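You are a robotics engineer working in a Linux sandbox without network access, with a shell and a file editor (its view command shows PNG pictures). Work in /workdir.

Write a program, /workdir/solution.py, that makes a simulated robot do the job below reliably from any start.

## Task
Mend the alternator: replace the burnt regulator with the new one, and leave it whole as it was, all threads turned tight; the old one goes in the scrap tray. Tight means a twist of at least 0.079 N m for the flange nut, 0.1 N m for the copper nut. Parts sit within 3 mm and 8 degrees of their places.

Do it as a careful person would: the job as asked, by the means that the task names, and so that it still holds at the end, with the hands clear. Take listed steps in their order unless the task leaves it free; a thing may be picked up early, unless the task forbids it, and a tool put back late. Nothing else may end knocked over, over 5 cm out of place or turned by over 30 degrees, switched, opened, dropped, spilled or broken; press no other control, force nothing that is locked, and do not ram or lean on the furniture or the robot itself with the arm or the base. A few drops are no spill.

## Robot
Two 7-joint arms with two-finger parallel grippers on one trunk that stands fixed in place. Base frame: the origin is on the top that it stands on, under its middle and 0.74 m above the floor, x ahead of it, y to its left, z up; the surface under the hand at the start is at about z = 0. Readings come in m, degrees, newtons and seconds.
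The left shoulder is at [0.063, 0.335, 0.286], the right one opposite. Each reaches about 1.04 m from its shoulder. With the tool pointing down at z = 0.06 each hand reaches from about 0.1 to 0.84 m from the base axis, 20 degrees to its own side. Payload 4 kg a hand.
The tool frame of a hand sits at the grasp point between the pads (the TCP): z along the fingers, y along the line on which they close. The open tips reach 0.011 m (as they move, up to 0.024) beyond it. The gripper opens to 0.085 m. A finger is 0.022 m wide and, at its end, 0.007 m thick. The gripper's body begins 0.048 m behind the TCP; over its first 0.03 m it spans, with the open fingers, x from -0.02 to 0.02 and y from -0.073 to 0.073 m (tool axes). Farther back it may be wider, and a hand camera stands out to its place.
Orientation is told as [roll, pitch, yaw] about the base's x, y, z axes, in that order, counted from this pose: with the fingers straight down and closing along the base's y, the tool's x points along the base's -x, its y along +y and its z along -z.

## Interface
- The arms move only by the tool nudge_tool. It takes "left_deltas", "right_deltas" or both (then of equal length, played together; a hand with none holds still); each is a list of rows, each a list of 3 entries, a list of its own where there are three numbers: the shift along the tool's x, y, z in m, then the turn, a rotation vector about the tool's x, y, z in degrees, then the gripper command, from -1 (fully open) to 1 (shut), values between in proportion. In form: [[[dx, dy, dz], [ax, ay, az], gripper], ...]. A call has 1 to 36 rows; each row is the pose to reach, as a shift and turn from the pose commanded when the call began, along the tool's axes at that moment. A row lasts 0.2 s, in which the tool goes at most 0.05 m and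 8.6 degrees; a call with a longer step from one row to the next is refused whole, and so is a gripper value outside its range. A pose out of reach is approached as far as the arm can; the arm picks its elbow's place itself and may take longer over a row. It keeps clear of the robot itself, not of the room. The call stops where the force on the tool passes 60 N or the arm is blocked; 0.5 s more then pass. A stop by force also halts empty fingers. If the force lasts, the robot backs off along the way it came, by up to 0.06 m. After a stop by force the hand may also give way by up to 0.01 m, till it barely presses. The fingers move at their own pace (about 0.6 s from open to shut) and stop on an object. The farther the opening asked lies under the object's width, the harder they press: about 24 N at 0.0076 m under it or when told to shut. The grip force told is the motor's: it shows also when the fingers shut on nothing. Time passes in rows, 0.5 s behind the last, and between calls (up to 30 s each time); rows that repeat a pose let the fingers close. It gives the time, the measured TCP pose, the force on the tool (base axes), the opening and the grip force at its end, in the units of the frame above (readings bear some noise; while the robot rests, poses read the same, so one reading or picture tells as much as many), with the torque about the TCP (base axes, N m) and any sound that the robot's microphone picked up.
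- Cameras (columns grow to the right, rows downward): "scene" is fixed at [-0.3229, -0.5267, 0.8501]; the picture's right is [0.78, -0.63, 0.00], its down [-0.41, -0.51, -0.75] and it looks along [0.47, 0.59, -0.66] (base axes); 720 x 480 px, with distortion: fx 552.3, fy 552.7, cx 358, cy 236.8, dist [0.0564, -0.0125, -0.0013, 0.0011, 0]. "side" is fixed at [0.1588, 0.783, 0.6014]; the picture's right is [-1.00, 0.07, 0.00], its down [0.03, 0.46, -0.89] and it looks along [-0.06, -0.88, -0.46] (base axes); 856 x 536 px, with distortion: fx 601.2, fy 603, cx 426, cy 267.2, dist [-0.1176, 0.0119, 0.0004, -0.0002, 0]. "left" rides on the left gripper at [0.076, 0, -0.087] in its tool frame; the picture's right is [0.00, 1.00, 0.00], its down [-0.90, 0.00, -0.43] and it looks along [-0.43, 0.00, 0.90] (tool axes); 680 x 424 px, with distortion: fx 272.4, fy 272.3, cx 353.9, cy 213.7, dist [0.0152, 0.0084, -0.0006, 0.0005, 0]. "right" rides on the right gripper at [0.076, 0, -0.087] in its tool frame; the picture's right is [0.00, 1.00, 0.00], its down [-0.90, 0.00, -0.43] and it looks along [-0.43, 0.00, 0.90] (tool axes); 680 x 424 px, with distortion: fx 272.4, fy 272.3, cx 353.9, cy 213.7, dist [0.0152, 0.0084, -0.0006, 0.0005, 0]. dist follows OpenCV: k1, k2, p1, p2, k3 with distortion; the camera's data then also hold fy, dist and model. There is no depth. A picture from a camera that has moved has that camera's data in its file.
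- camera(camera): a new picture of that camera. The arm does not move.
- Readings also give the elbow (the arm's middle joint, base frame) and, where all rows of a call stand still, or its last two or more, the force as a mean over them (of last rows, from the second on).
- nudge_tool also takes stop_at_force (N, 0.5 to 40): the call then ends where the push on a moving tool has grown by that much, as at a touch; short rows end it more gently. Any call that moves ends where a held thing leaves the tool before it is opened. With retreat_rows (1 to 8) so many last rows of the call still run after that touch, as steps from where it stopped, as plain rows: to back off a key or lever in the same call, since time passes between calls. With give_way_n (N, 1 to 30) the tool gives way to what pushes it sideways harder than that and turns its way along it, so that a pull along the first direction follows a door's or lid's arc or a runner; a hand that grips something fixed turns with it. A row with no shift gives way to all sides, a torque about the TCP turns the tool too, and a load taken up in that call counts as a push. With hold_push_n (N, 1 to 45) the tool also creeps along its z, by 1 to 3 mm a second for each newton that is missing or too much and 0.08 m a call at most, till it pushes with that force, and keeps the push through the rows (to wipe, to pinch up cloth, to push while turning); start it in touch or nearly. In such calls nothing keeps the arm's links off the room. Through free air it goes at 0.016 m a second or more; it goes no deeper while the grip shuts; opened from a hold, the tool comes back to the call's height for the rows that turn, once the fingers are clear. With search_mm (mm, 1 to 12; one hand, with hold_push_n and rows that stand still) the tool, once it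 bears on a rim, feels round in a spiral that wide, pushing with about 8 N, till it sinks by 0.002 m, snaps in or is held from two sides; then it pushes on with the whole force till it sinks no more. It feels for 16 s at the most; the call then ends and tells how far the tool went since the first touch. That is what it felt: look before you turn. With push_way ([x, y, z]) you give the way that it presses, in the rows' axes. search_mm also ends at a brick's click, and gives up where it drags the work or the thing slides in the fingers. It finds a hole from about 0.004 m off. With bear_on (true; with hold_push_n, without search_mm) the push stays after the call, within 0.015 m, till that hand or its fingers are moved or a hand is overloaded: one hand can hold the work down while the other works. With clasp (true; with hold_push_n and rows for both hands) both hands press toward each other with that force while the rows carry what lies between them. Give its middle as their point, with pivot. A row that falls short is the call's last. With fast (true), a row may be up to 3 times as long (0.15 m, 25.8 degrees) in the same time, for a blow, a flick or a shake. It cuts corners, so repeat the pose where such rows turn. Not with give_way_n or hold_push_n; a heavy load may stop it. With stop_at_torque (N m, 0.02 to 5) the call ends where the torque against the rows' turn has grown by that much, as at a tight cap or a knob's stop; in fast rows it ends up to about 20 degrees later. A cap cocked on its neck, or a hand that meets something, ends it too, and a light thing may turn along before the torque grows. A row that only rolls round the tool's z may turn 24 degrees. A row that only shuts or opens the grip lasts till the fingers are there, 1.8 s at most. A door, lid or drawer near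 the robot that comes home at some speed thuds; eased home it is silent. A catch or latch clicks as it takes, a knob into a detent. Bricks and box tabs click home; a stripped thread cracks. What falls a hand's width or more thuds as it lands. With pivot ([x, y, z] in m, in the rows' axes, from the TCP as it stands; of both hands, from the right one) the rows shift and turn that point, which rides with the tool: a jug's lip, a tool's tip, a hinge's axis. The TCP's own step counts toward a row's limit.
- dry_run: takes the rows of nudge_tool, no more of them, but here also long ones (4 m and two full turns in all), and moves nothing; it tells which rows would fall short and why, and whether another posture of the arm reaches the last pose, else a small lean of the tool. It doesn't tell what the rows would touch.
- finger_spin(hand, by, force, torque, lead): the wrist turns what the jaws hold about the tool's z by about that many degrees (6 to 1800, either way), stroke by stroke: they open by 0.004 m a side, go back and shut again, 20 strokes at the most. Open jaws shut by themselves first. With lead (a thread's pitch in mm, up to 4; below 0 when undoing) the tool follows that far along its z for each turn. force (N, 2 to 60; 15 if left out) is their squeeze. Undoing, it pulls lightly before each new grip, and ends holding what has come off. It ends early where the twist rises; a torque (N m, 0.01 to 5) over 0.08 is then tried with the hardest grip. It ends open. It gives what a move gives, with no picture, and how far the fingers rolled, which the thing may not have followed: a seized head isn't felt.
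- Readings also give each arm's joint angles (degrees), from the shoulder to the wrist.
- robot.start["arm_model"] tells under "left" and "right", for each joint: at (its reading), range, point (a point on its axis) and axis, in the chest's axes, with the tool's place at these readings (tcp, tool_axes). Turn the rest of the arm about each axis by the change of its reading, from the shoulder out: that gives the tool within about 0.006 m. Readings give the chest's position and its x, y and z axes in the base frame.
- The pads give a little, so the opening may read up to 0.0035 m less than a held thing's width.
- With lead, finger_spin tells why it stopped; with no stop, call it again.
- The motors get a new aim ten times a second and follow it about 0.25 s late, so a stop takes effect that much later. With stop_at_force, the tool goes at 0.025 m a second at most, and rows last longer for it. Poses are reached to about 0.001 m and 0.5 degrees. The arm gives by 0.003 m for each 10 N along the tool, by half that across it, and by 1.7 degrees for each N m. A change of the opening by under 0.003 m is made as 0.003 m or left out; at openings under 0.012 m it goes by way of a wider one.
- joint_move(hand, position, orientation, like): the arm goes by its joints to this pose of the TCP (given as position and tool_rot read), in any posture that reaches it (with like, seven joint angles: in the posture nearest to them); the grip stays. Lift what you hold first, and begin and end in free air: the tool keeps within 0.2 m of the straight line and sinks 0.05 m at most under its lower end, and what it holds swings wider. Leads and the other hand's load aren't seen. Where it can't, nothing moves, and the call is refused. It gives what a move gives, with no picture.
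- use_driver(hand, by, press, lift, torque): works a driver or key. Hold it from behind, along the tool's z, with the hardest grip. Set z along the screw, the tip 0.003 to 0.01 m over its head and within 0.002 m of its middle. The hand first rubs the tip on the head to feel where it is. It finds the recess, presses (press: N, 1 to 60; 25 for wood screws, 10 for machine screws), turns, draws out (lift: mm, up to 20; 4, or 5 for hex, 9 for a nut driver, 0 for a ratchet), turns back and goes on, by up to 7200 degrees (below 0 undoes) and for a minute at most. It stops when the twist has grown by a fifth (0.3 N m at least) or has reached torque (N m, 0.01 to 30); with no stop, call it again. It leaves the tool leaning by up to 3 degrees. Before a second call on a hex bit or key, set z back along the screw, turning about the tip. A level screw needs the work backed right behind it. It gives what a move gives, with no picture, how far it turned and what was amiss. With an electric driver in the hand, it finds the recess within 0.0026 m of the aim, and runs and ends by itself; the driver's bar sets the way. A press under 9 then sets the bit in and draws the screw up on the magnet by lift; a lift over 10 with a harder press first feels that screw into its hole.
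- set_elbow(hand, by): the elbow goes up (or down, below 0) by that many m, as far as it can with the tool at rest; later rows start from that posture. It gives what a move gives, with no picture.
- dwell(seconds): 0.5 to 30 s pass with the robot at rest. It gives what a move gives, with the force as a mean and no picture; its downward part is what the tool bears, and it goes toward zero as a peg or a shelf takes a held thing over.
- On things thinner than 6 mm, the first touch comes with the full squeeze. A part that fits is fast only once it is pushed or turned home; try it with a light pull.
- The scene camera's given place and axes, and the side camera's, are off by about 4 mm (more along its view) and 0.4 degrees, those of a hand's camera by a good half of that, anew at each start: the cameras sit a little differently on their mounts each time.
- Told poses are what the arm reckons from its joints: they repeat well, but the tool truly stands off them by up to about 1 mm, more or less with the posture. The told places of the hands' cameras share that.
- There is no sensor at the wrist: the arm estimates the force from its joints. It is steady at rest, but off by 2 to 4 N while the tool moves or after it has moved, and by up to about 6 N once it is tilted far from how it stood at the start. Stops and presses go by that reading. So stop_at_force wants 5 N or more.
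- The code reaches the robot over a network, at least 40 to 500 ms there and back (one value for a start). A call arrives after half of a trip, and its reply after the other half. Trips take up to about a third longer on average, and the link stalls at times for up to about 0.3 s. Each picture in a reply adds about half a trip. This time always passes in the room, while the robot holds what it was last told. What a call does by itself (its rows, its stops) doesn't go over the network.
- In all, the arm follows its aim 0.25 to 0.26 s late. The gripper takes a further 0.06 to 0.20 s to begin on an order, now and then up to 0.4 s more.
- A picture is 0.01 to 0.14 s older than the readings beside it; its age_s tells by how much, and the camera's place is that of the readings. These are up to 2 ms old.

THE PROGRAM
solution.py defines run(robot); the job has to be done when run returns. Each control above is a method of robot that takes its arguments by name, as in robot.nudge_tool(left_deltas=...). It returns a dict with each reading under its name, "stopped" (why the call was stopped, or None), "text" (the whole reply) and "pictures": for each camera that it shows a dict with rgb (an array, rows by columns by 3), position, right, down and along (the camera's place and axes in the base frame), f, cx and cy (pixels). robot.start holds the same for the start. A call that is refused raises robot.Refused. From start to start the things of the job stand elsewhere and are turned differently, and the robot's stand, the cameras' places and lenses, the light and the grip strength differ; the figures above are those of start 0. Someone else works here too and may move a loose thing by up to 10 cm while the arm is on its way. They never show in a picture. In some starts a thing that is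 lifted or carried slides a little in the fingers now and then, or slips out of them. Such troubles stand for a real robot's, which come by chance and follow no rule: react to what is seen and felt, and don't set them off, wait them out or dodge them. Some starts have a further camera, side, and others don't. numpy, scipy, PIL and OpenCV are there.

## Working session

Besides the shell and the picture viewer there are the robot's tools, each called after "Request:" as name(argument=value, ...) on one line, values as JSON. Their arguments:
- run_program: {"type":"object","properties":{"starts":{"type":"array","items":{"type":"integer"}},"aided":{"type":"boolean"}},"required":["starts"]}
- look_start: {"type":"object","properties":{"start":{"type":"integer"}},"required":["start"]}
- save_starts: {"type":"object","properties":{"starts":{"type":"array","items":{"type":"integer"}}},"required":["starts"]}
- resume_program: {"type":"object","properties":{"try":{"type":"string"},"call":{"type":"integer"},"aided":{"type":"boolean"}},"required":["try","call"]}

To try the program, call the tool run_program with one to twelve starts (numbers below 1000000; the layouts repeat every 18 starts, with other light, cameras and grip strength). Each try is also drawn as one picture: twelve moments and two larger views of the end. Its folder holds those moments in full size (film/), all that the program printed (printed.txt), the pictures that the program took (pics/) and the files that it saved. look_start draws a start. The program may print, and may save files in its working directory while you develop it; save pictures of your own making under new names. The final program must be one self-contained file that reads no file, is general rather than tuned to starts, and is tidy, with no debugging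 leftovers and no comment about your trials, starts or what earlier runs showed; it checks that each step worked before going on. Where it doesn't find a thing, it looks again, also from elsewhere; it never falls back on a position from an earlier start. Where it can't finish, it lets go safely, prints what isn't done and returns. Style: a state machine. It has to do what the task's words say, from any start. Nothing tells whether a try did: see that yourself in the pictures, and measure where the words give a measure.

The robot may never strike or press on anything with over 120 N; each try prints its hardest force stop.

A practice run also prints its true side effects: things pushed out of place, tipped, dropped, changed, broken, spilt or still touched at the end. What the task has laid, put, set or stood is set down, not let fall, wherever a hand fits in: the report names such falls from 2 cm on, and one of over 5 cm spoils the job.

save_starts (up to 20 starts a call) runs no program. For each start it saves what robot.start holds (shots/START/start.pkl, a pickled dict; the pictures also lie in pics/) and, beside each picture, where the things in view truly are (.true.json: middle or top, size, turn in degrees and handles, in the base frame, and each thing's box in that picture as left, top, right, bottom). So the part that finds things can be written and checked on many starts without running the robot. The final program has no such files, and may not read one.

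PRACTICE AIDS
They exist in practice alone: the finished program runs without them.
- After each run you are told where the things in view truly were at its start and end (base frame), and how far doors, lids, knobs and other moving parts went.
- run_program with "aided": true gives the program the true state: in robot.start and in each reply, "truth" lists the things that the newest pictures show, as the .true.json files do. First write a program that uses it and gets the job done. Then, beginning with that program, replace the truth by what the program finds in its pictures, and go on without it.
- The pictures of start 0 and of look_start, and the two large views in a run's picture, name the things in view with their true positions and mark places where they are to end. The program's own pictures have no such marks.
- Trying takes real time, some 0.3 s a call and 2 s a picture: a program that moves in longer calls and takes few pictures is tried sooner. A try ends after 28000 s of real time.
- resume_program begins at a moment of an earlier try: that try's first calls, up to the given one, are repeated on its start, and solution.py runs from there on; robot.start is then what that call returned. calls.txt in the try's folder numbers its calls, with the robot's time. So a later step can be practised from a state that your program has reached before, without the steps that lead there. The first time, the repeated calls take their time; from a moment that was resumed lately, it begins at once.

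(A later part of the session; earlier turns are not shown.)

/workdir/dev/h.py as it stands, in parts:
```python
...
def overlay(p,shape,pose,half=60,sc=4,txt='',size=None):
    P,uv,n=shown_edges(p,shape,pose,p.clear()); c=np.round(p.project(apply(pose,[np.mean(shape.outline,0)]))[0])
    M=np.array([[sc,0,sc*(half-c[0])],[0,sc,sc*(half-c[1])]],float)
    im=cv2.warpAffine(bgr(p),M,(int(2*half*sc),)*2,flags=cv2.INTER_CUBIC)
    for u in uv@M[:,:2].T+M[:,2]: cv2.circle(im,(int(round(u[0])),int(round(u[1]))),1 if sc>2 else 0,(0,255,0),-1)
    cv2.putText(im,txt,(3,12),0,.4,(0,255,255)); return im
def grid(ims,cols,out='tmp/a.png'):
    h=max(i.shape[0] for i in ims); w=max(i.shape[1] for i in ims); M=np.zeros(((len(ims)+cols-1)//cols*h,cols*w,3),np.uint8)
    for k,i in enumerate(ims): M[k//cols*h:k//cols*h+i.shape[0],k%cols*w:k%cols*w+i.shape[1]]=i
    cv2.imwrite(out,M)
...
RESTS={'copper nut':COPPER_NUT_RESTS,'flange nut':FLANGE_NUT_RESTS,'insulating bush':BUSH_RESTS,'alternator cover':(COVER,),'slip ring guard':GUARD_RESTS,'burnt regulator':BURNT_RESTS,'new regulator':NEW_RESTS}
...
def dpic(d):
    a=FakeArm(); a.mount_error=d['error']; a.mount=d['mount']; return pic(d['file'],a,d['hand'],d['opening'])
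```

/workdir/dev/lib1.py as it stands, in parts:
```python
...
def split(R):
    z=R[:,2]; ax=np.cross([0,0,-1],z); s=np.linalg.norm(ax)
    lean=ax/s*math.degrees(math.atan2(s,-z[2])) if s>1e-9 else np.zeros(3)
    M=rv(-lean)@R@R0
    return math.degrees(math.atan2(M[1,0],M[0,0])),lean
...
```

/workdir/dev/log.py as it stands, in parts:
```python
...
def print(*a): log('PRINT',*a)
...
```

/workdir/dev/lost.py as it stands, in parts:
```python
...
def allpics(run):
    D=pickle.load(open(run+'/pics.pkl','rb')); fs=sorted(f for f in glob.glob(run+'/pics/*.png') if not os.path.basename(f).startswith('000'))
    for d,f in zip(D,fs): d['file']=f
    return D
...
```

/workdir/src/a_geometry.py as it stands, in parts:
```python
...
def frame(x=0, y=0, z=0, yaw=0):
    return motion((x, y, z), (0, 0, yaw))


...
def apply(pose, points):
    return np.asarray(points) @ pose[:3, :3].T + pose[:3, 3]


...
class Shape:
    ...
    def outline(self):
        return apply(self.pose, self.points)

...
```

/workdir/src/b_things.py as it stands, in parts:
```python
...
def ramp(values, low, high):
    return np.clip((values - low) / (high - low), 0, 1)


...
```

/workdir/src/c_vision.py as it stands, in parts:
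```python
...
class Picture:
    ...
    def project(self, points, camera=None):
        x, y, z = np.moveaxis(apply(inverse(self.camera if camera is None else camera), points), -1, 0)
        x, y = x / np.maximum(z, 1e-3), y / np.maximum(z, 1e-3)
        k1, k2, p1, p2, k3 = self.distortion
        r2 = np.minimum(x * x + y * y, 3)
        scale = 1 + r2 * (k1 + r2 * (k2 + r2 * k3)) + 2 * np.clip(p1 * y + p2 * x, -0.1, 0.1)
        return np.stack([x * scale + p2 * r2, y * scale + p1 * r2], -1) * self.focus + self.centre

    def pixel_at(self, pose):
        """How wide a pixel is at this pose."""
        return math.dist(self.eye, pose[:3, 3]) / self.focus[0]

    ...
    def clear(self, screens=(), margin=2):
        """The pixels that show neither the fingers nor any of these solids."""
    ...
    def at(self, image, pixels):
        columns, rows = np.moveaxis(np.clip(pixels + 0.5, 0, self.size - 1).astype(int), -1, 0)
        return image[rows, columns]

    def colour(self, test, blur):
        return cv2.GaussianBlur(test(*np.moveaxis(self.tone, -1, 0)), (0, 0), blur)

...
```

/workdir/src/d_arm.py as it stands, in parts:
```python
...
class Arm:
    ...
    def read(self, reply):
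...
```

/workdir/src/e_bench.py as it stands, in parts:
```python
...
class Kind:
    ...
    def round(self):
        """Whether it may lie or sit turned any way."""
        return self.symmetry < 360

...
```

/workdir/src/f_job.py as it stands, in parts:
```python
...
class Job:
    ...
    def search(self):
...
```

View /workdir/tmp/a.png

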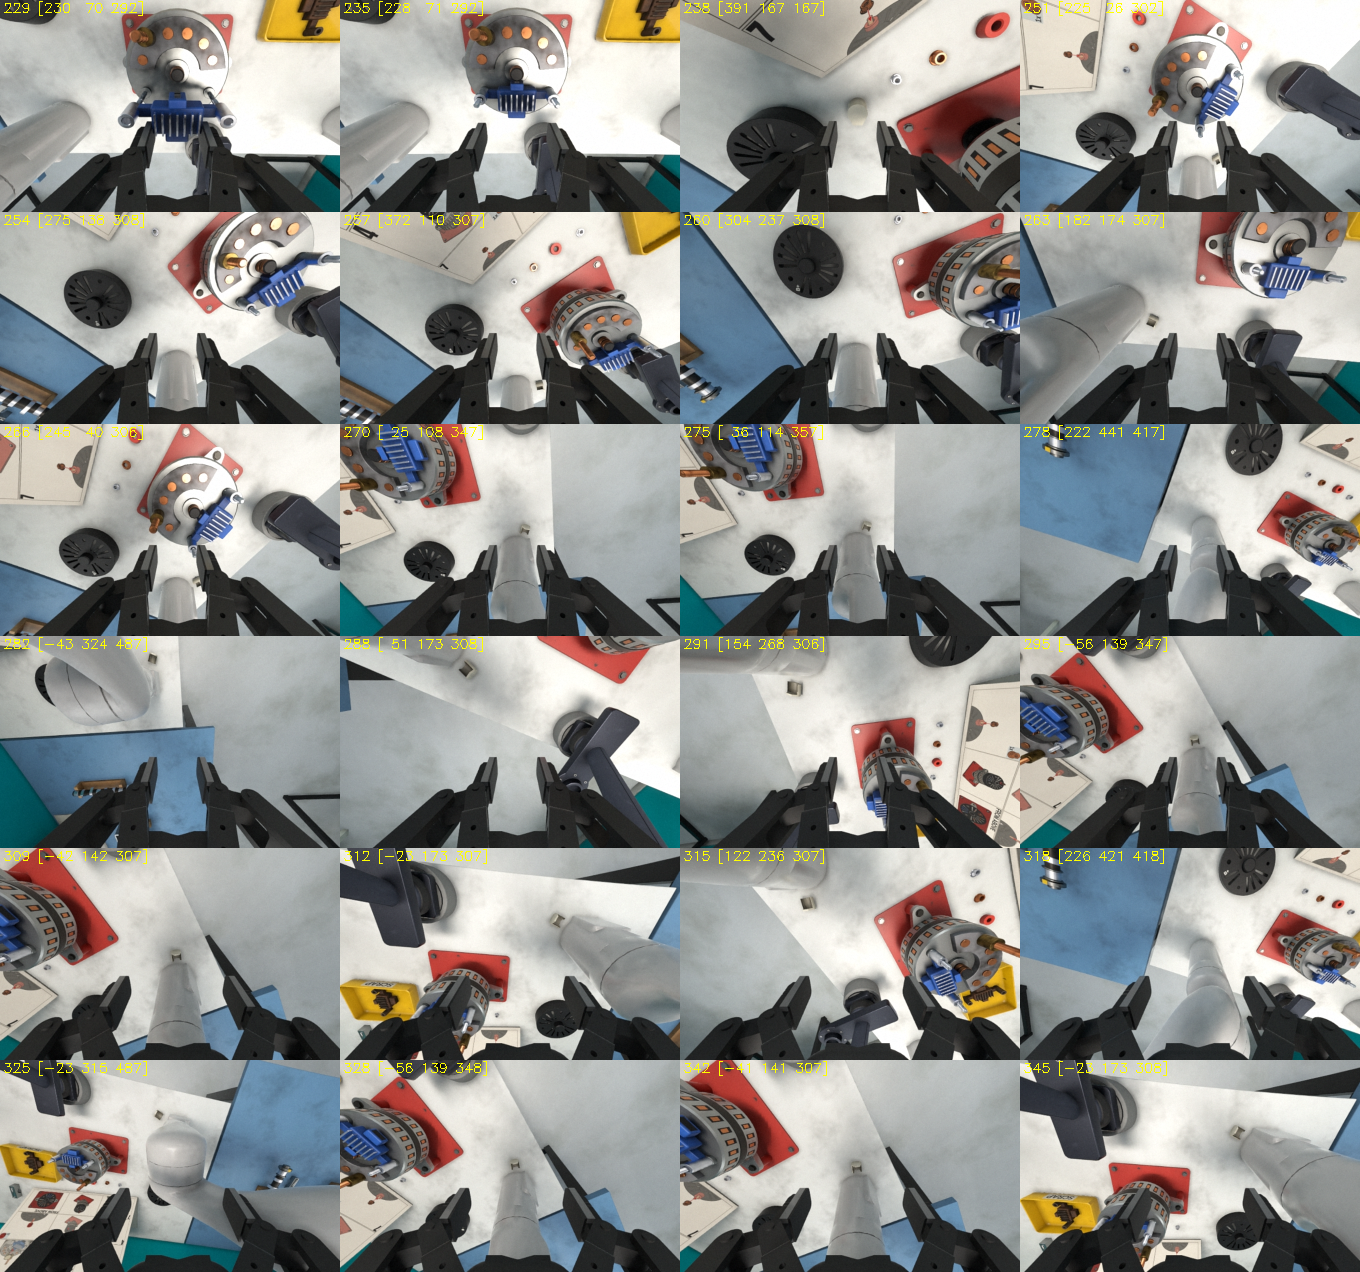

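```bash
cd /workdir; for f in col lost phantom drop room ds ed; do echo "#### $f"; cat dev/$f.py; done
```

```text
#### col
__name__='x'; exec(open('/workdir/dev/lost.py').read())
C=collections.defaultdict(list); ims=collections.defaultdict(list)
for run in sorted(glob.glob('runs/029_*')+glob.glob('runs/030_*')+glob.glob('runs/024_*')):
    seen=set()
    for d in allpics(run):
        if d['state'] in('PUT_ASIDE','SCRAP','PICK_UP') and d['place'] in('LOOSE','TRAY') and not d['tilt'] and d['part'] not in seen and 'mount' in d:
            p=dpic(d); k=KIND[d['part']]
            if sight(p,k,d['pose'],(2,2,0,0,0,4)) is None: continue
            seen.add(d['part']); m=np.zeros(p.size[::-1],np.uint8)
            for s in k.shape.solids: cv2.fillConvexPoly(m,cv2.convexHull(p.project(apply(d['pose']@k.shape.pose,s.corners)).round().astype(np.int32)),1)
            T=p.tone[(m>0)&p.clear()]; C[d['part']].append(T)
            ims[d['part']].append(crop(p,p.project(apply(d['pose'],[(0,0,8)]))[0],k.shape.radius*2.6,size=90))
pickle.dump(dict(C),open('tmp/col.pkl','wb'))
for n,L in C.items():
    M=np.array([np.median(T,0) for T in L]); s=M.sum(1)
    print('%-17s'%n,len(L),'max',np.percentile(M.max(1),[0,50,100]),'(r-g)/r',np.percentile((M[:,0]-M[:,1])/(M[:,0]+.1),[0,50,100]),'(g-b)/r',np.percentile((M[:,1]-M[:,2])/(M[:,0]+.1),[0,50,100]))
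grid([i for n in ims for i in (ims[n]*2)[:32:2]],16)
#### lost
exec(open('/workdir/dev/h.py').read())
def allpics(run):
    D=pickle.load(open(run+'/pics.pkl','rb')); fs=sorted(f for f in glob.glob(run+'/pics/*.png') if not os.path.basename(f).startswith('000'))
    for d,f in zip(D,fs): d['file']=f
    return D
def best_view(run,a,b,name,near=None):
    D=[d for d in allpics(run) if a<=d['n']<=b]; T=[t for d in D for t in d['truth'] or [] if t['name']==name and (near is None or math.dist(1000*np.array(t['centre'][:2]),near)<30)]
    c=1000*np.array(T[-1]['centre']) if T else np.array([*near,10]); out=[]
    for d in D:
        p=dpic(d); u=p.project(c[None])[0]
        if 60<u[0]<620 and 40<u[1]<330 and p.at(p.clear(),u[None])[0]: out.append((np.linalg.norm(p.eye-c),d['n'],p,u))
    return T and T[-1],sorted(out,key=lambda o:o[0])
def crop(p,u,half,size=300,txt=''):
    sc=size/2/half; M=np.array([[sc,0,sc*(half-u[0])],[0,sc,sc*(half-u[1])]]); im=cv2.warpAffine(bgr(p),M,(size,size),flags=cv2.INTER_CUBIC); cv2.putText(im,txt,(3,12),0,.42,(0,255,255)); return im
if __name__=='__main__':
    ims=[]
    for spec in sys.argv[1:]:
        s,a,b,name,*near=spec.split(','); run='runs/'+s; t,V=best_view(run,int(a),int(b),name,tuple(map(float,near)) or None)
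        print(spec,t and (t['centre'],t['yaw'],t['tilt']),[(v[1],round(v[0])) for v in V[:5]])
        if V: r,n,p,u=V[0]; ims.append(crop(p,u,(110 if 'cover' in name else 80 if 'reg' in name else 45)*272/r,txt='%s %d'%(s[9:],n)))
    grid(ims,5)
#### phantom
__name__='x'; exec(open('/workdir/dev/lost.py').read())
import re
ims=[]
for run in sorted(glob.glob('runs/%s_*'%sys.argv[1])):
    D={d['n']:d for d in allpics(run)}; last=None
    for l in open(run+'/log.txt'):
        if l.endswith(' pic\n'): n=int(l.split()[0])
        elif l.startswith('    rests'): last=(l,n)
        elif l.startswith('STATE') or l.startswith('NOTE LOST'):
            if last and l.split()[1] not in('BACK_OFF','SEARCH','LOST'):
                m=re.search(r'rests (\d) \[\(([\d.]+), ([\d.]+), \[([-\d.]+), ([-\d.]+), ([-\d.]+), ([-\d.]+)',last[0]); t=re.search(r'true \(\[(-?\d+), (-?\d+), (-?\d+)\], (\d+)',last[0]); d=D[last[1]]
                if m and t and math.dist((float(m[4]),float(m[5])),(int(t[1]),int(t[2])))>12 and 'reg' not in d['part']:
                    k=next(k for k in RESTS[d['part']] if k.tilt==float(m[2])); q=frame(*map(float,m.groups()[3:])); p=dpic(d)
                    ims.append(overlay(p,k.shape,q,half=50,sc=2.5,txt='%s %s %s v%s %s %s'%(run[-3:],d['part'][:6],m[2],m[1],m[3],'bare' if 'bare True' in last[0] else '')))
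                    print(run[-3:],last[1],d['part'],q[:3,3],t.groups())
            last=None
grid(ims,5)
#### drop


# dev: open the fingers at a random moment of each carry, and see whether the program recovers
_rng=np.random.default_rng()
class DropJob(Job):
    drops=collections.Counter(); fails=0; P=1.0; ONLY=None
    def move(self,goal,load):
        part,arm=self.part,self.arm; key=(part,self.burnt.on_top)
        if self.laden and self.state in('PUT_ASIDE','FIT','SCRAP') and not self.drops[key] and not part.kind.tilt and apart(arm.aim,goal)>60:
            self.drops[key]+=1
            poses=self.bench.way(arm,goal,load) if _rng.random()<self.P and (not self.ONLY or any(w in part.name for w in self.ONLY)) else None
            ks=[k for k,p in enumerate(poses or []) if k<33 and apart(p,self.seat(part))>30 and apart(p,poses[-1])>10 and apart(p,arm.aim)>10]
            if ks:
                w=np.array([apart(poses[k],poses[k-1]) if k else 1 for k in ks])+1; k=int(_rng.choice(ks,p=w/w.sum())); k=max(0,k-1)
                some=poses[:k+3]; arm.play(some,[SHUT]*k+[self.grasp.width+10]*(len(some)-k)); arm.robot.dwell(seconds=1.0); self.fails=0
                log('DROP',part.name,P4(poses[k])); raise Trouble('dropped')
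        return Job.move(self,goal,load)
    def search_rounds(self): return itertools.islice(Job.search_rounds(self),3)
    def run(self):
        state=State.SURVEY
        while state is not State.DONE:
            try: new=self.step(state)
            except Exception as e:
                print(self.part and self.part.name,e); new=State.BACK_OFF; self.fails+=1
            if new is State.GIVE_UP or self.fails>5:
                part=self.part; log('NOTE LOST',part.name); self.fails=0; new=State.NEXT; self.let_go()
                if part is self.burnt: part.place=Place.TRAY; part.pose=frame(900,0,0)
                elif part is self.new or part is self.cover: return
                else:
                    gone=[part]+[p for p in self.layers if 'copper' in p.name and 'bush' in part.name and not p.on_top]
                    self.layers=[p for p in self.layers if p not in gone]; part.place=Place.UNKNOWN
            state=State.DONE if new is State.INSPECT else new
DevJob=DropJob
#### room
exec(open('/workdir/dev/h.py').read())
import re
class R:
    start=pickle.load(open('shots/0/start.pkl','rb')); Refused=ValueError
    def dry_run(s,**k): return {'every row is in reach':1}
def job_of(run):
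    D=pickle.load(open(run+'/pics.pkl','rb')); fs=sorted(f for f in glob.glob(run+'/pics/*.png') if not os.path.basename(f).startswith('000'))
    a=FakeArm(); a.mount=D[0]['mount']; a.mount_error=D[9]['error']
    P=[pic(f,a,d['hand'],d['opening']) for d,f in zip(D[:4],fs)]
    j=Job(R()); j.arm=j.left; j.use=lambda a:setattr(j,'arm',a); b=j.bench; d=D[9]; b.alternator,b.leaflet=d['alt'],d['leaflet']
    b.wall,j.ws=search(P,WALL_PATTERN,(450,800,-5,5),b.landmarks()); b.tray=d['tray']
    m=re.search(r'^SURVEY \[.*?\] \[.*?\] \[.*?\] \[(.*?)\]',open(run+'/log.txt').read(),re.M); j.new.pose=frame(*map(float,m[1].split())); j.new.place=Place.LOOSE
    b.bare=bare_table(P,b.CELLS,b.landmarks())
    for body in b.lying(): b.bare|=body.gap(b.CELLS)<8
    todo=list(j.layers)
    for d in D:
        if d['state']=='PUT_ASIDE' and todo and d['part']==todo[0].name: p=todo.pop(0); p.pose=d['pose']; p.place=Place.LOOSE
    j.burnt.place=Place.TRAY; j.burnt.pose=raised(b.tray,4); j.P=P
    return j
def draw(j,extra=(),sc=2.2,txt=''):
    b=j.bench; X0,Y0=660,520; H,W=int(760/sc),int(1000/sc); M=np.zeros((H,W,3),np.uint8)
    uv=lambda p:np.c_[(Y0-p[:,1])/sc,(X0-p[:,0])/sc].round().astype(np.int32)
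    for u in uv(b.CELLS[b.bare]): cv2.circle(M,tuple(map(int,u)),1,(120,120,120),-1)
    for s in b.obstacles(): cv2.polylines(M,[cv2.convexHull(uv(s.corners))],True,(0,200,255))
    for P in extra: cv2.polylines(M,[cv2.convexHull(uv(P))],True,(0,255,0))
    cv2.putText(M,txt,(3,12),0,.4,(0,255,255)); return M
if __name__=='__main__':
    ims=[]
    for run in sorted(glob.glob('runs/024_*'))[2:11]:
        j=job_of(run); ims.append(draw(j,txt=run[9:]+' %.2f'%j.ws))
    grid(ims,3)
#### ds
import sys,re,glob
for r in sorted(glob.glob('/workdir/runs/%s_*'%sys.argv[1])):
    print('==',r.split('_')[-1]); out=[]; last=None; new=False
    for l in open(r+'/log.txt'):
        l=l.rstrip()
        if l.startswith('DROP'): out.append('\n '+' '.join(l.split('[')[0].split()[1:])[:14]); new=True
        elif l.startswith('NOTE HAND') and new:
            out.append('@%s'%n); new=False
        elif re.match(r'  \d+ ',l): n=l.split()[0]
        elif l.startswith('    rests'): last=l
        elif l.startswith('STATE'):
            w=l.split(); s=w[1]
            if last and s not in('BACK_OFF','SEARCH'):
                m=re.search(r'rests (\d) \[\(([\d.]+), ([\d.]+), \[([-\d.]+), ([-\d.]+), ([-\d.]+)',last); t=re.search(r'true \(\[(-?\d+), (-?\d+), (-?\d+)\], (\d+)',last)
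                if m: out.append('{%s:%s (%.0f,%.0f,%.0f)%s}'%(m[2],m[3],float(m[4]),float(m[5]),float(m[6]),' T%s d%.0f'%(t[4],((float(m[4])-int(t[1]))**2+(float(m[5])-int(t[2]))**2)**.5) if t else ' T?'))
                last=None
            if s=='TURN_OVER': out.append('TURN')
            if s=='PICK_UP' : out.append('<'+w[2][:3]+'>')
        elif l.startswith('PRINT') and 'dropped' not in l: out.append('!'+' '.join(l.split()[-5:])[:34])
        elif l.startswith('NOTE LOST'): out.append('LOST-'+l.split()[2]+'@'+n)
        elif re.match(r'\w*Error',l): out.append('\n'+l[:200])
        elif 'blocked' in l: out.append('BLOCKED@'+l.split()[0])
    print(' '.join(out))
#### ed
def sub(p,*pairs):
    p='/workdir/'+p; s=open(p).read()
    for a,b in pairs:
        if isinstance(a,tuple):
            i=s.index(a[0]); j=s.index(a[1],i); s=s[:i]+b+s[j:]
        else:
            assert s.count(a)==1,(p,a,s.count(a)); s=s.replace(a,b)
    open(p,'w').write(s)
```

```bash
cd /workdir; python3 dev/ds.py 032 | cut -c1-170 | head -150
```

```text
== start123

 copper nut @59 {104:1.35 (246,-12,4) T103 d76} 
 insulating bus @108 {0.0:1.71 (268,174,12) T0 d2} 
 flange nut @170 {0.0:1.63 (161,98,161) T0 d1} <fla> 
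 flange nut @240 {180:1.38 (350,68,0) T0 d3} 
 alternator cov @274 !is not to be found LOST-alternator@378
== start124

 copper nut @59 {104:1.67 (297,197,0) T103 d1} 
 insulating bus @87 {0.0:1.87 (240,-1,0) T?} 
 flange nut @140 {0.0:1.76 (117,60,161) T?} <fla> 
 flange nut @211 {0.0:1.47 (103,-77,0) T?} 
 alternator cov @239 {0.0:1.58 (300,301,0) T?} 
 slip ring guar @267 {61:1.49 (244,92,0) T?} 
 burnt regulato @295 !is not to be found LOST-burnt@420 {180:0.59 (235,-72,4) T?} <new> 
 new regulator @432 {180:1.51 (281,138,0) T?} <new> <new> TURN {0.0:1.55 (252,-307,0) T?} <new> <sli> !hand can get at it {61:0.75 (244,63,0) T?} <sli> !hand can get at i
== start125

 copper nut @58 {0.0:1.85 (305,62,0) T0 d1} 
 insulating bus @159 {0.0:1.92 (290,-37,0) T180 d1} 
 flange nut @212 {104:0.89 (54,-160,0) T99 d145} 
 flange nut @345 {104:0.92 (298,136,0) T103 d172} 
 alternator cov @491 {0.0:1.68 (226,216,0) T0 d2} 
 slip ring guar @519 {180:1.37 (351,294,0) T180 d3} 
 burnt regulato @550 {0.0:1.41 (143,-99,0) T0 d7} <bur> !hand can get at it {0.0:1.02 (143,-99,0) T0 d7} <bur> !hand can get at it !is not to be found LOST-burnt@735 {180
 new regulator @770 {180:1.4 (16,-159,0) T180 d1} <new> TURN !room to turn it over <new> TURN {0.0:1.52 (333,-286,0) T0 d9} <new> <sli> <sli> TURN {90:1.22 (438,399,0) T9
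 slip ring guar @987 {180:1.6 (258,294,0) T180 d2} <sli> !hand can get at it {180:1.22 (257,294,0) T180 d3} <sli> !hand can get at it {0.0:1.03 (257,298,0) T180 d3} <sli>
== start126

 copper nut @58 {104:0.98 (26,-155,0) T0 d325} 
 insulating bus @96 {0.0:1.87 (237,136,0) T0 d2} 
 flange nut @149 {0.0:1.74 (156,124,161) T0 d2} <fla> 
 flange nut @220 {104:1.15 (219,-46,0) T103 d1} 
 alternator cov @254 !is not to be found LOST-alternator@347
== start127

 copper nut @59 {104:1.54 (140,-4,0) T105 d1} 
 insulating bus @87 
 flange nut @136 {0.0:1.8 (169,128,161) T0 d1} <fla> 
 flange nut @207 {0.0:1.67 (155,32,12) T0 d6} 
 alternator cov @244 !is not to be found LOST-alternator@343
== start128

 copper nut @60 {0.0:1.88 (237,117,161) T0 d2} <cop> !the fingers have met something {0.0:1.28 (236,119,161) T0 d3} <cop> !the fingers have met something {180:1.36 (239,1
 insulating bus @306 
 flange nut @355 !is not to be found LOST-flange@575 {180:0.65 (48,210,0) T37 d151} 
 flange nut @609 {180:1.6 (149,-71,4) T?} <fla> TURN !has not been turned over 
 alternator cov @659 {0.0:1.08 (285,-127,0) T4 d0} 
 slip ring guar @693 {90:1.44 (124,-97,4) T90 d1} 
 burnt regulato @727 {0.0:1.39 (-4,150,0) T0 d5} <bur> <bur> <new> 
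 new regulator @803 !is not to be found LOST-new@929
== start129

 copper nut @59 {104:1.68 (155,212,12) T103 d127} 
 insulating bus @194 
 flange nut @243 {0.0:1.75 (172,147,161) T0 d1} <fla> 
 flange nut @318 !is not to be found LOST-flange@493 {104:0.81 (165,-160,0) T96 d191} 
 alternator cov @502 !is not to be found LOST-alternator@619
== start130

 copper nut @59 {104:1.32 (258,-12,0) T103 d0} 
 insulating bus @93 {90:1.37 (121,37,0) T90 d205} 
 flange nut @158 {180:1.07 (290,163,0) T0 d148} 
 flange nut @288 {0.0:1.64 (228,27,12) T0 d4} 
 alternator cov @324 
 slip ring guar @348 {0.0:1.42 (158,-2,0) T0 d4} 
 burnt regulato @379 {180:0.81 (259,6,0) T16 d4} <bur> !is not where it was !is not to be found LOST-burnt@549 {180:0.28 (432,-131,0) T16 d225} <new> 
 new regulator @561 !is not to be found LOST-new@699
```

```bash
cd /workdir; for r in runs/0[12]* runs/03[013]*; do f=$r/log.txt; [ -f $f ] || f=$r/printed.txt; grep -H -a "PRINT.*left the tool\|PRINT.*slipped\|^[a-z].*left the tool\|^[a-z].*slipped" $f | head -3 | cut -c6-90; done | sed 's/log.txt:PRINT//; s/: the arm has not got there.*/ (carry)/' | tail -70
```

```text
016_start47/ burnt regulator: it has slipped out of the fingers
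023_start75/ alternator cover (carry)
024_start10/ copper nut (carry)
024_start10/ burnt regulator: it has slipped out of the fingers
024_start82/ flange nut: it has slipped out of the fingers
024_start83/ flange nut (carry)
024_start84/ burnt regulator (carry)
024_start85/ new regulator: it has slipped out of the fingers
029_start102/ copper nut (carry)
029_start96/ flange nut (carry)
029_start99/ alternator cover: it has slipped out of the fingers
030_start103/ flange nut: it has slipped out of the fingers
030_start103/ alternator cover (carry)
030_start104/ copper nut (carry)
030_start108/ burnt regulator: it has slipped out of the fingers
030_start108/ burnt regulator (carry)
030_start117/ insulating bush: it has slipped out of the fingers
030_start117/ slip ring guard (carry)
030_start120/ flange nut (carry)
033_start139/printed.txt:slip ring guard (carry)
```

```bash
cd /workdir; sed -i "s/+glob.glob('runs\/024_\*')//; s/not d\['tilt'\]/not d.get('tilt')/" dev/col.py; time python3 dev/col.py
```

```text
copper nut        24 max [0.38 0.54 0.82] (r-g)/r [0.16 0.32 0.36] (g-b)/r [0.14 0.18 0.2 ]
insulating bush   23 max [0.46 0.62 0.75] (r-g)/r [0.42 0.49 0.52] (g-b)/r [0.03 0.03 0.04]
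flange nut        23 max [0.52 0.71 0.91] (r-g)/r [-0.06 -0.02  0.01] (g-b)/r [-0.07 -0.03 -0.  ]
alternator cover  22 max [0.16 0.2  0.23] (r-g)/r [-0.02 -0.    0.02] (g-b)/r [-0.03 -0.01  0.01]
slip ring guard   22 max [0.61 0.72 0.83] (r-g)/r [-0.01  0.    0.02] (g-b)/r [0.03 0.05 0.07]
burnt regulator   24 max [0.11 0.19 0.28] (r-g)/r [0.13 0.16 0.19] (g-b)/r [0.08 0.12 0.14]
new regulator     21 max [0.38 0.45 0.67] (r-g)/r [-0.33 -0.2  -0.09] (g-b)/r [-0.62 -0.46 -0.37]
real	0m13.613s
user	0m26.038s
sys	0m0.120s
```

```bash
cd /workdir; python3 dev/lost.py "032_start123,274,378,alternator cover" "032_start126,254,347,alternator cover" "032_start127,244,343,alternator cover" "032_start129,502,619,alternator cover" "032_start125,550,735,burnt regulator" "032_start128,803,929,new regulator" "032_start130,379,549,burnt regulator" "032_start130,561,699,new regulator" "032_start128,355,575,flange nut,48,210" "032_start129,318,493,flange nut,165,-160"  2>&1 | cut -c1-200
```

```text
032_start123,274,378,alternator cover ([0.357, -0.055, 0.039], -74.0, 14) [(340, 148), (375, 150), (295, 152), (298, 152), (334, 152)]
032_start126,254,347,alternator cover ([0.302, 0.413, 0.024], -20.0, 180) [(275, 169), (317, 170), (347, 170), (320, 174), (278, 177)]
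032_start127,244,343,alternator cover ([0.302, 0.509, 0.024], 5.0, 180) [(253, 325), (272, 342), (312, 344), (250, 358), (269, 385)]
032_start129,502,619,alternator cover ([0.209, -0.071, 0.038], 77.0, 180) [(583, 162), (616, 162), (532, 162), (577, 163), (580, 163)]
032_start125,550,735,burnt regulator ([0.142, -0.106, 0.012], -20.0, 0) [(620, 180), (591, 194), (623, 195), (585, 200), (626, 225)]
032_start128,803,929,new regulator ([0.089, -0.413, -0.715], 95.0, 90) [(835, 913), (878, 940), (899, 1018), (905, 1041), (847, 1061)]
032_start130,379,549,burnt regulator ([0.256, 0.009, 0.018], -43.0, 16) [(501, 168), (409, 173), (489, 173), (519, 173), (429, 174)]
032_start130,561,699,new regulator ([0.106, -0.115, 0.025], 79.0, 42) [(651, 141), (681, 144), (591, 144), (594, 145), (582, 146)]
032_start128,355,575,flange nut,48,210 [] [(382, 238), (566, 266), (379, 277), (569, 281), (376, 285)]
032_start129,318,493,flange nut,165,-160 [] [(368, 156), (426, 158), (490, 159), (493, 160), (347, 160)]
```

View /workdir/tmp/a.png

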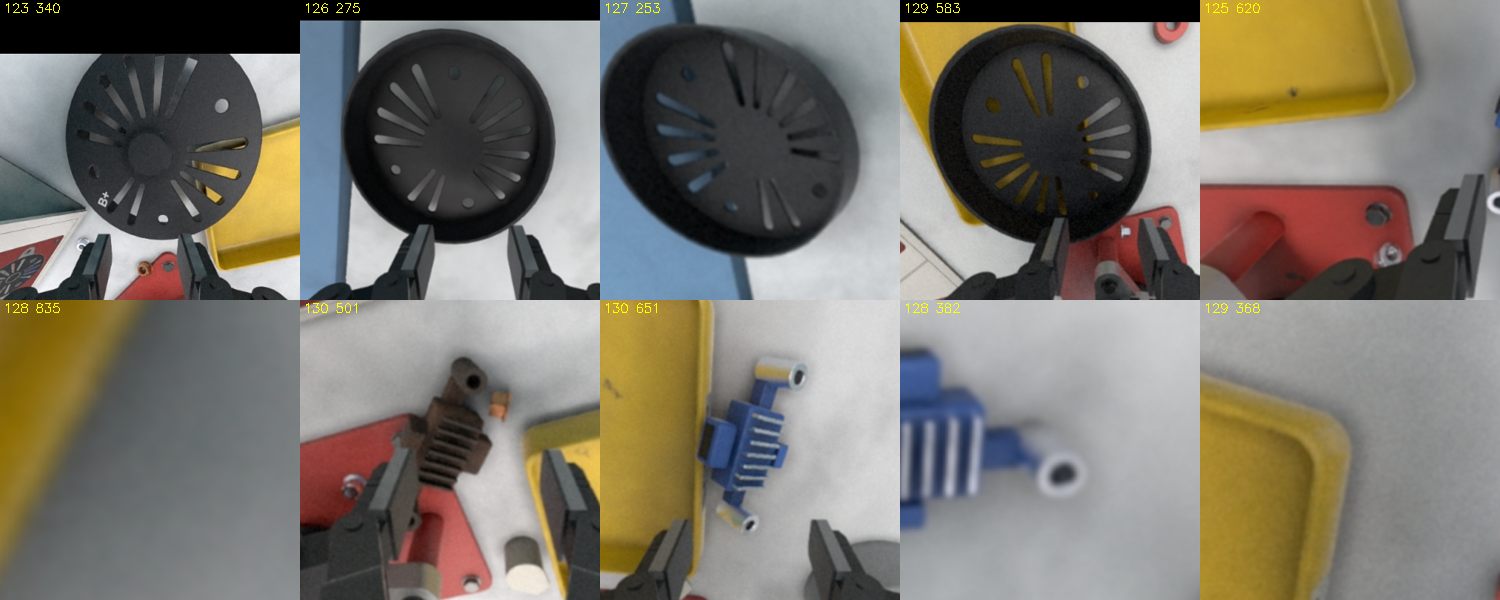

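```bash
cd /workdir; cat > dev/tint.py <<'E'
__name__='x'; exec(open('/workdir/dev/lost.py').read())
import re
def copper(r,g,b):
    warm=(g-b)/(r+0.1)
    return ramp((r-g)/(r+0.1),0.06,0.16)*ramp(warm,0.04,0.1)*(1-ramp(warm,0.3,0.45))
def grey(r,g,b):
    return (1-ramp(np.ptp([r,g,b],axis=0)/(g+0.1),0.15,0.35))*ramp(g,0.2,0.35)
COL={'copper nut':copper,'flange nut':grey,'insulating bush':red,'alternator cover':dark,'slip ring guard':grey,'burnt regulator':dark,'new regulator':blue}
out=collections.defaultdict(list); ims=[]
for run in sorted(glob.glob('runs/032_*')+glob.glob('runs/030_*')+glob.glob('runs/02[5-9]_*')):
    try: D={d['n']:d for d in allpics(run)}
    except Exception: continue
    ns=[]
    for l in open(run+'/log.txt'):
        if l.endswith(' pic\n'): ns.append(int(l.split()[0]))
        elif l.startswith('    rests'):
            m=re.search(r'rests (\d) \[\(([\d.]+), ([\d.]+), \[([-\d.]+), ([-\d.]+), ([-\d.]+), ([-\d.]+)',l); t=re.search(r'true \(\[(-?\d+), (-?\d+), (-?\d+)\], (\d+)',l)
            if not(m and t) or float(m[3])<0.7 or 'mount' not in D[ns[-1]]: continue
            d=D[ns[-1]]; ks=[k for k in RESTS[d['part']] if k.tilt==float(m[2])]
            if not ks: continue
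            k=ks[0]; q=frame(*map(float,m.groups()[3:])); p=dpic(d); real=math.dist(q[:2,3],(int(t[1]),int(t[2])))<12
            c=apply(q,[k.shape.outline.mean(0)]); blur=0.35*k.shape.radius/p.pixel_at(q)
            v=float(p.at(p.colour(COL[d['part']],blur)*p.clear(),p.project(c))[0])
            out[d['part'],real].append((round(v,2),float(m[3])))
            if real and v<0.35: ims.append(overlay(p,k.shape,q,half=50,sc=2,txt='%s %s %d %.2f'%(run[5:8]+run[-3:],d['part'][:6],d['n'],v)))
for k in sorted(out):
    v=np.array(out[k]); print(k,len(v),np.percentile(v[:,0],[0,10,25,50,75,90,100]),'pass',(v[:,0]>0.3).sum())
grid(ims[:21],7)
E
time python3 dev/tint.py
```

```text
('alternator cover', False) 1 [0.98 0.98 0.98 0.98 0.98 0.98 0.98] pass 1
('alternator cover', True) 17 [0.01 0.99 0.99 0.99 0.99 1.   1.  ] pass 16
('burnt regulator', False) 44 [0.   0.   0.   0.18 0.61 0.82 1.  ] pass 20
('burnt regulator', True) 43 [0.   0.   0.53 0.77 0.81 0.87 0.92] pass 33
('copper nut', False) 35 [0.   0.   0.   0.   0.   0.   0.11] pass 0
('copper nut', True) 34 [0.   0.   0.   0.75 0.85 0.93 1.  ] pass 24
('flange nut', False) 407 [0.   0.   0.   0.   0.57 0.97 1.  ] pass 125
('flange nut', True) 124 [0.  0.  0.  0.  0.9 1.  1. ] pass 53
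('insulating bush', False) 1 [0.04 0.04 0.04 0.04 0.04 0.04 0.04] pass 0
('insulating bush', True) 8 [0.   0.   0.   0.29 0.96 0.99 1.  ] pass 4
('new regulator', False) 14 [0.   0.   0.   0.   0.   0.02 0.6 ] pass 1
('new regulator', True) 15 [0.   0.   0.   0.   0.59 0.61 0.63] pass 6
('slip ring guard', False) 240 [0.   0.   0.   0.   0.89 1.   1.  ] pass 94
('slip ring guard', True) 57 [0.   0.   0.   0.68 0.88 0.98 1.  ] pass 32
real	0m22.508s
user	0m19.690s
sys	0m0.577s
```

View /workdir/tmp/a.png

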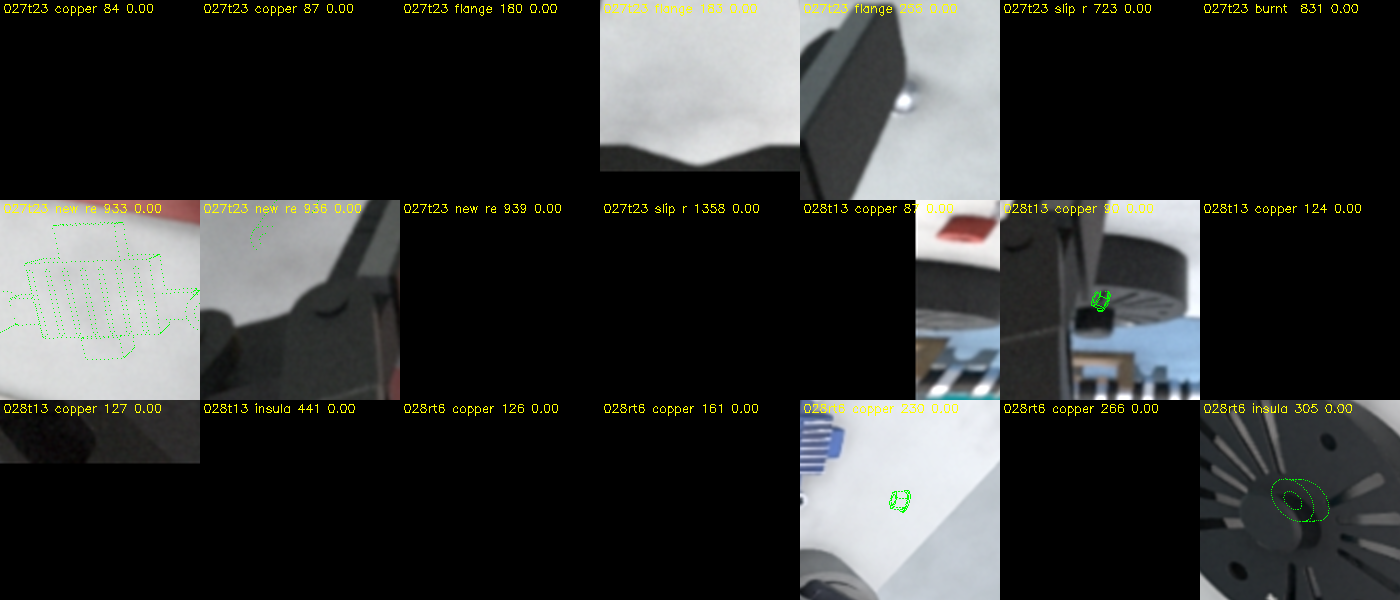

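```bash
cd /workdir; sed -i "s/+glob.glob('runs\/02\[5-9\]_\*')//" dev/tint.py; python3 dev/tint.py
```

```text
('alternator cover', False) 1 [0.98 0.98 0.98 0.98 0.98 0.98 0.98] pass 1
('alternator cover', True) 17 [0.01 0.99 0.99 0.99 0.99 1.   1.  ] pass 16
('burnt regulator', False) 33 [0.   0.   0.   0.33 0.61 0.8  0.91] pass 17
('burnt regulator', True) 38 [0.   0.1  0.74 0.79 0.81 0.88 0.92] pass 33
('copper nut', False) 35 [0.   0.   0.   0.   0.   0.   0.11] pass 0
('copper nut', True) 19 [0.66 0.72 0.77 0.82 0.91 0.95 1.  ] pass 19
('flange nut', False) 389 [0.   0.   0.   0.   0.57 0.98 1.  ] pass 121
('flange nut', True) 88 [0.   0.   0.   0.26 0.93 1.   1.  ] pass 43
('insulating bush', False) 1 [0.04 0.04 0.04 0.04 0.04 0.04 0.04] pass 0
('insulating bush', True) 3 [0.   0.12 0.29 0.58 0.79 0.92 1.  ] pass 2
('new regulator', False) 12 [0.   0.   0.   0.   0.   0.03 0.6 ] pass 1
('new regulator', True) 9 [0.   0.   0.01 0.59 0.61 0.61 0.63] pass 6
('slip ring guard', False) 190 [0.   0.   0.   0.01 0.95 1.   1.  ] pass 77
('slip ring guard', True) 51 [0.   0.   0.   0.67 0.84 0.92 1.  ] pass 28
```

View /workdir/tmp/a.png

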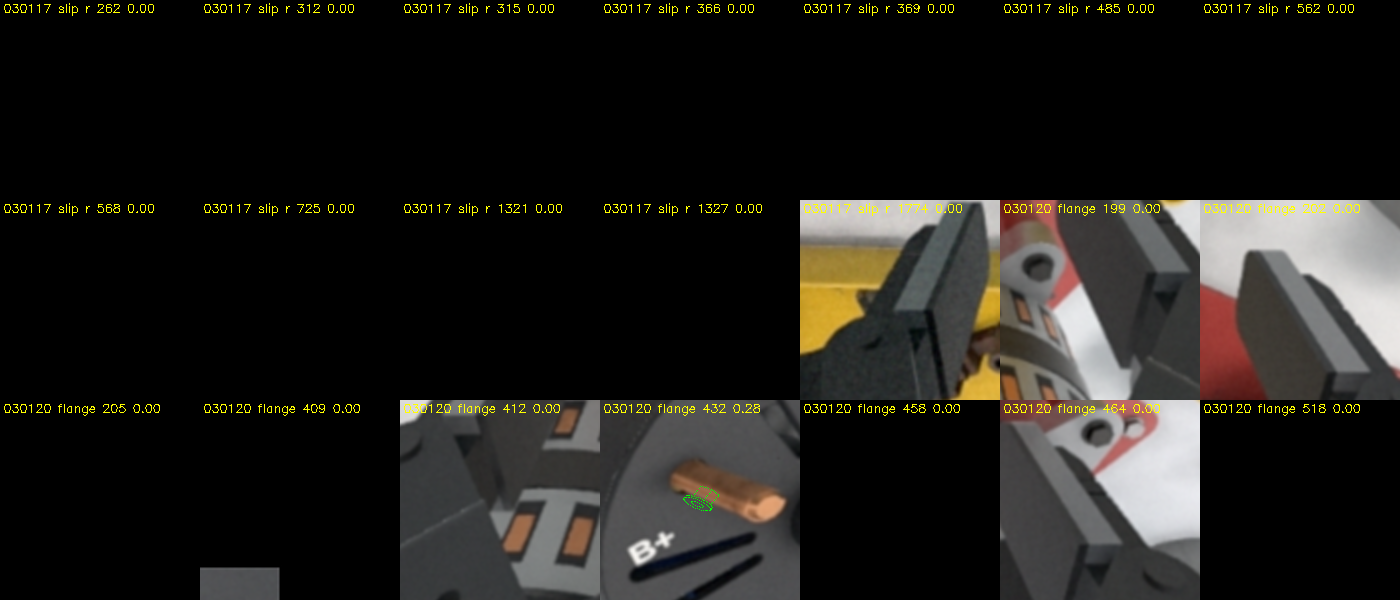

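```bash
cd /workdir; sed -i "s/startswith('000'))$/startswith('000')); fs.sort(key=lambda f:int(os.path.basename(f).split('_')[0]))/" dev/lost.py dev/h.py dev/room.py; grep -c "fs.sort" dev/lost.py dev/h.py dev/room.py;  python3 dev/tint.py
```

```text
dev/lost.py:1
dev/h.py:2
dev/room.py:1
('alternator cover', False) 1 [0.98 0.98 0.98 0.98 0.98 0.98 0.98] pass 1
('alternator cover', True) 17 [0.98 0.99 0.99 0.99 0.99 1.   1.  ] pass 17
('burnt regulator', False) 33 [0.   0.04 0.14 0.39 0.61 0.8  0.91] pass 21
('burnt regulator', True) 38 [0.71 0.75 0.77 0.81 0.89 0.91 0.92] pass 38
('copper nut', False) 35 [0.   0.   0.   0.   0.   0.   0.11] pass 0
('copper nut', True) 19 [0.56 0.68 0.75 0.81 0.87 0.93 0.95] pass 19
('flange nut', False) 389 [0.   0.02 0.11 0.66 0.93 1.   1.  ] pass 244
('flange nut', True) 88 [0.05 0.6  0.74 0.97 1.   1.   1.  ] pass 83
('insulating bush', False) 1 [0.04 0.04 0.04 0.04 0.04 0.04 0.04] pass 0
('insulating bush', True) 3 [0.58 0.65 0.76 0.93 0.97 0.99 1.  ] pass 3
('new regulator', False) 12 [0.   0.   0.   0.   0.   0.03 0.6 ] pass 1
('new regulator', True) 9 [0.56 0.57 0.58 0.59 0.61 0.65 0.74] pass 9
('slip ring guard', False) 190 [0.   0.02 0.24 0.67 0.98 0.99 1.  ] pass 127
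('slip ring guard', True) 51 [0.35 0.39 0.46 0.77 0.88 0.99 1.  ] pass 51
```

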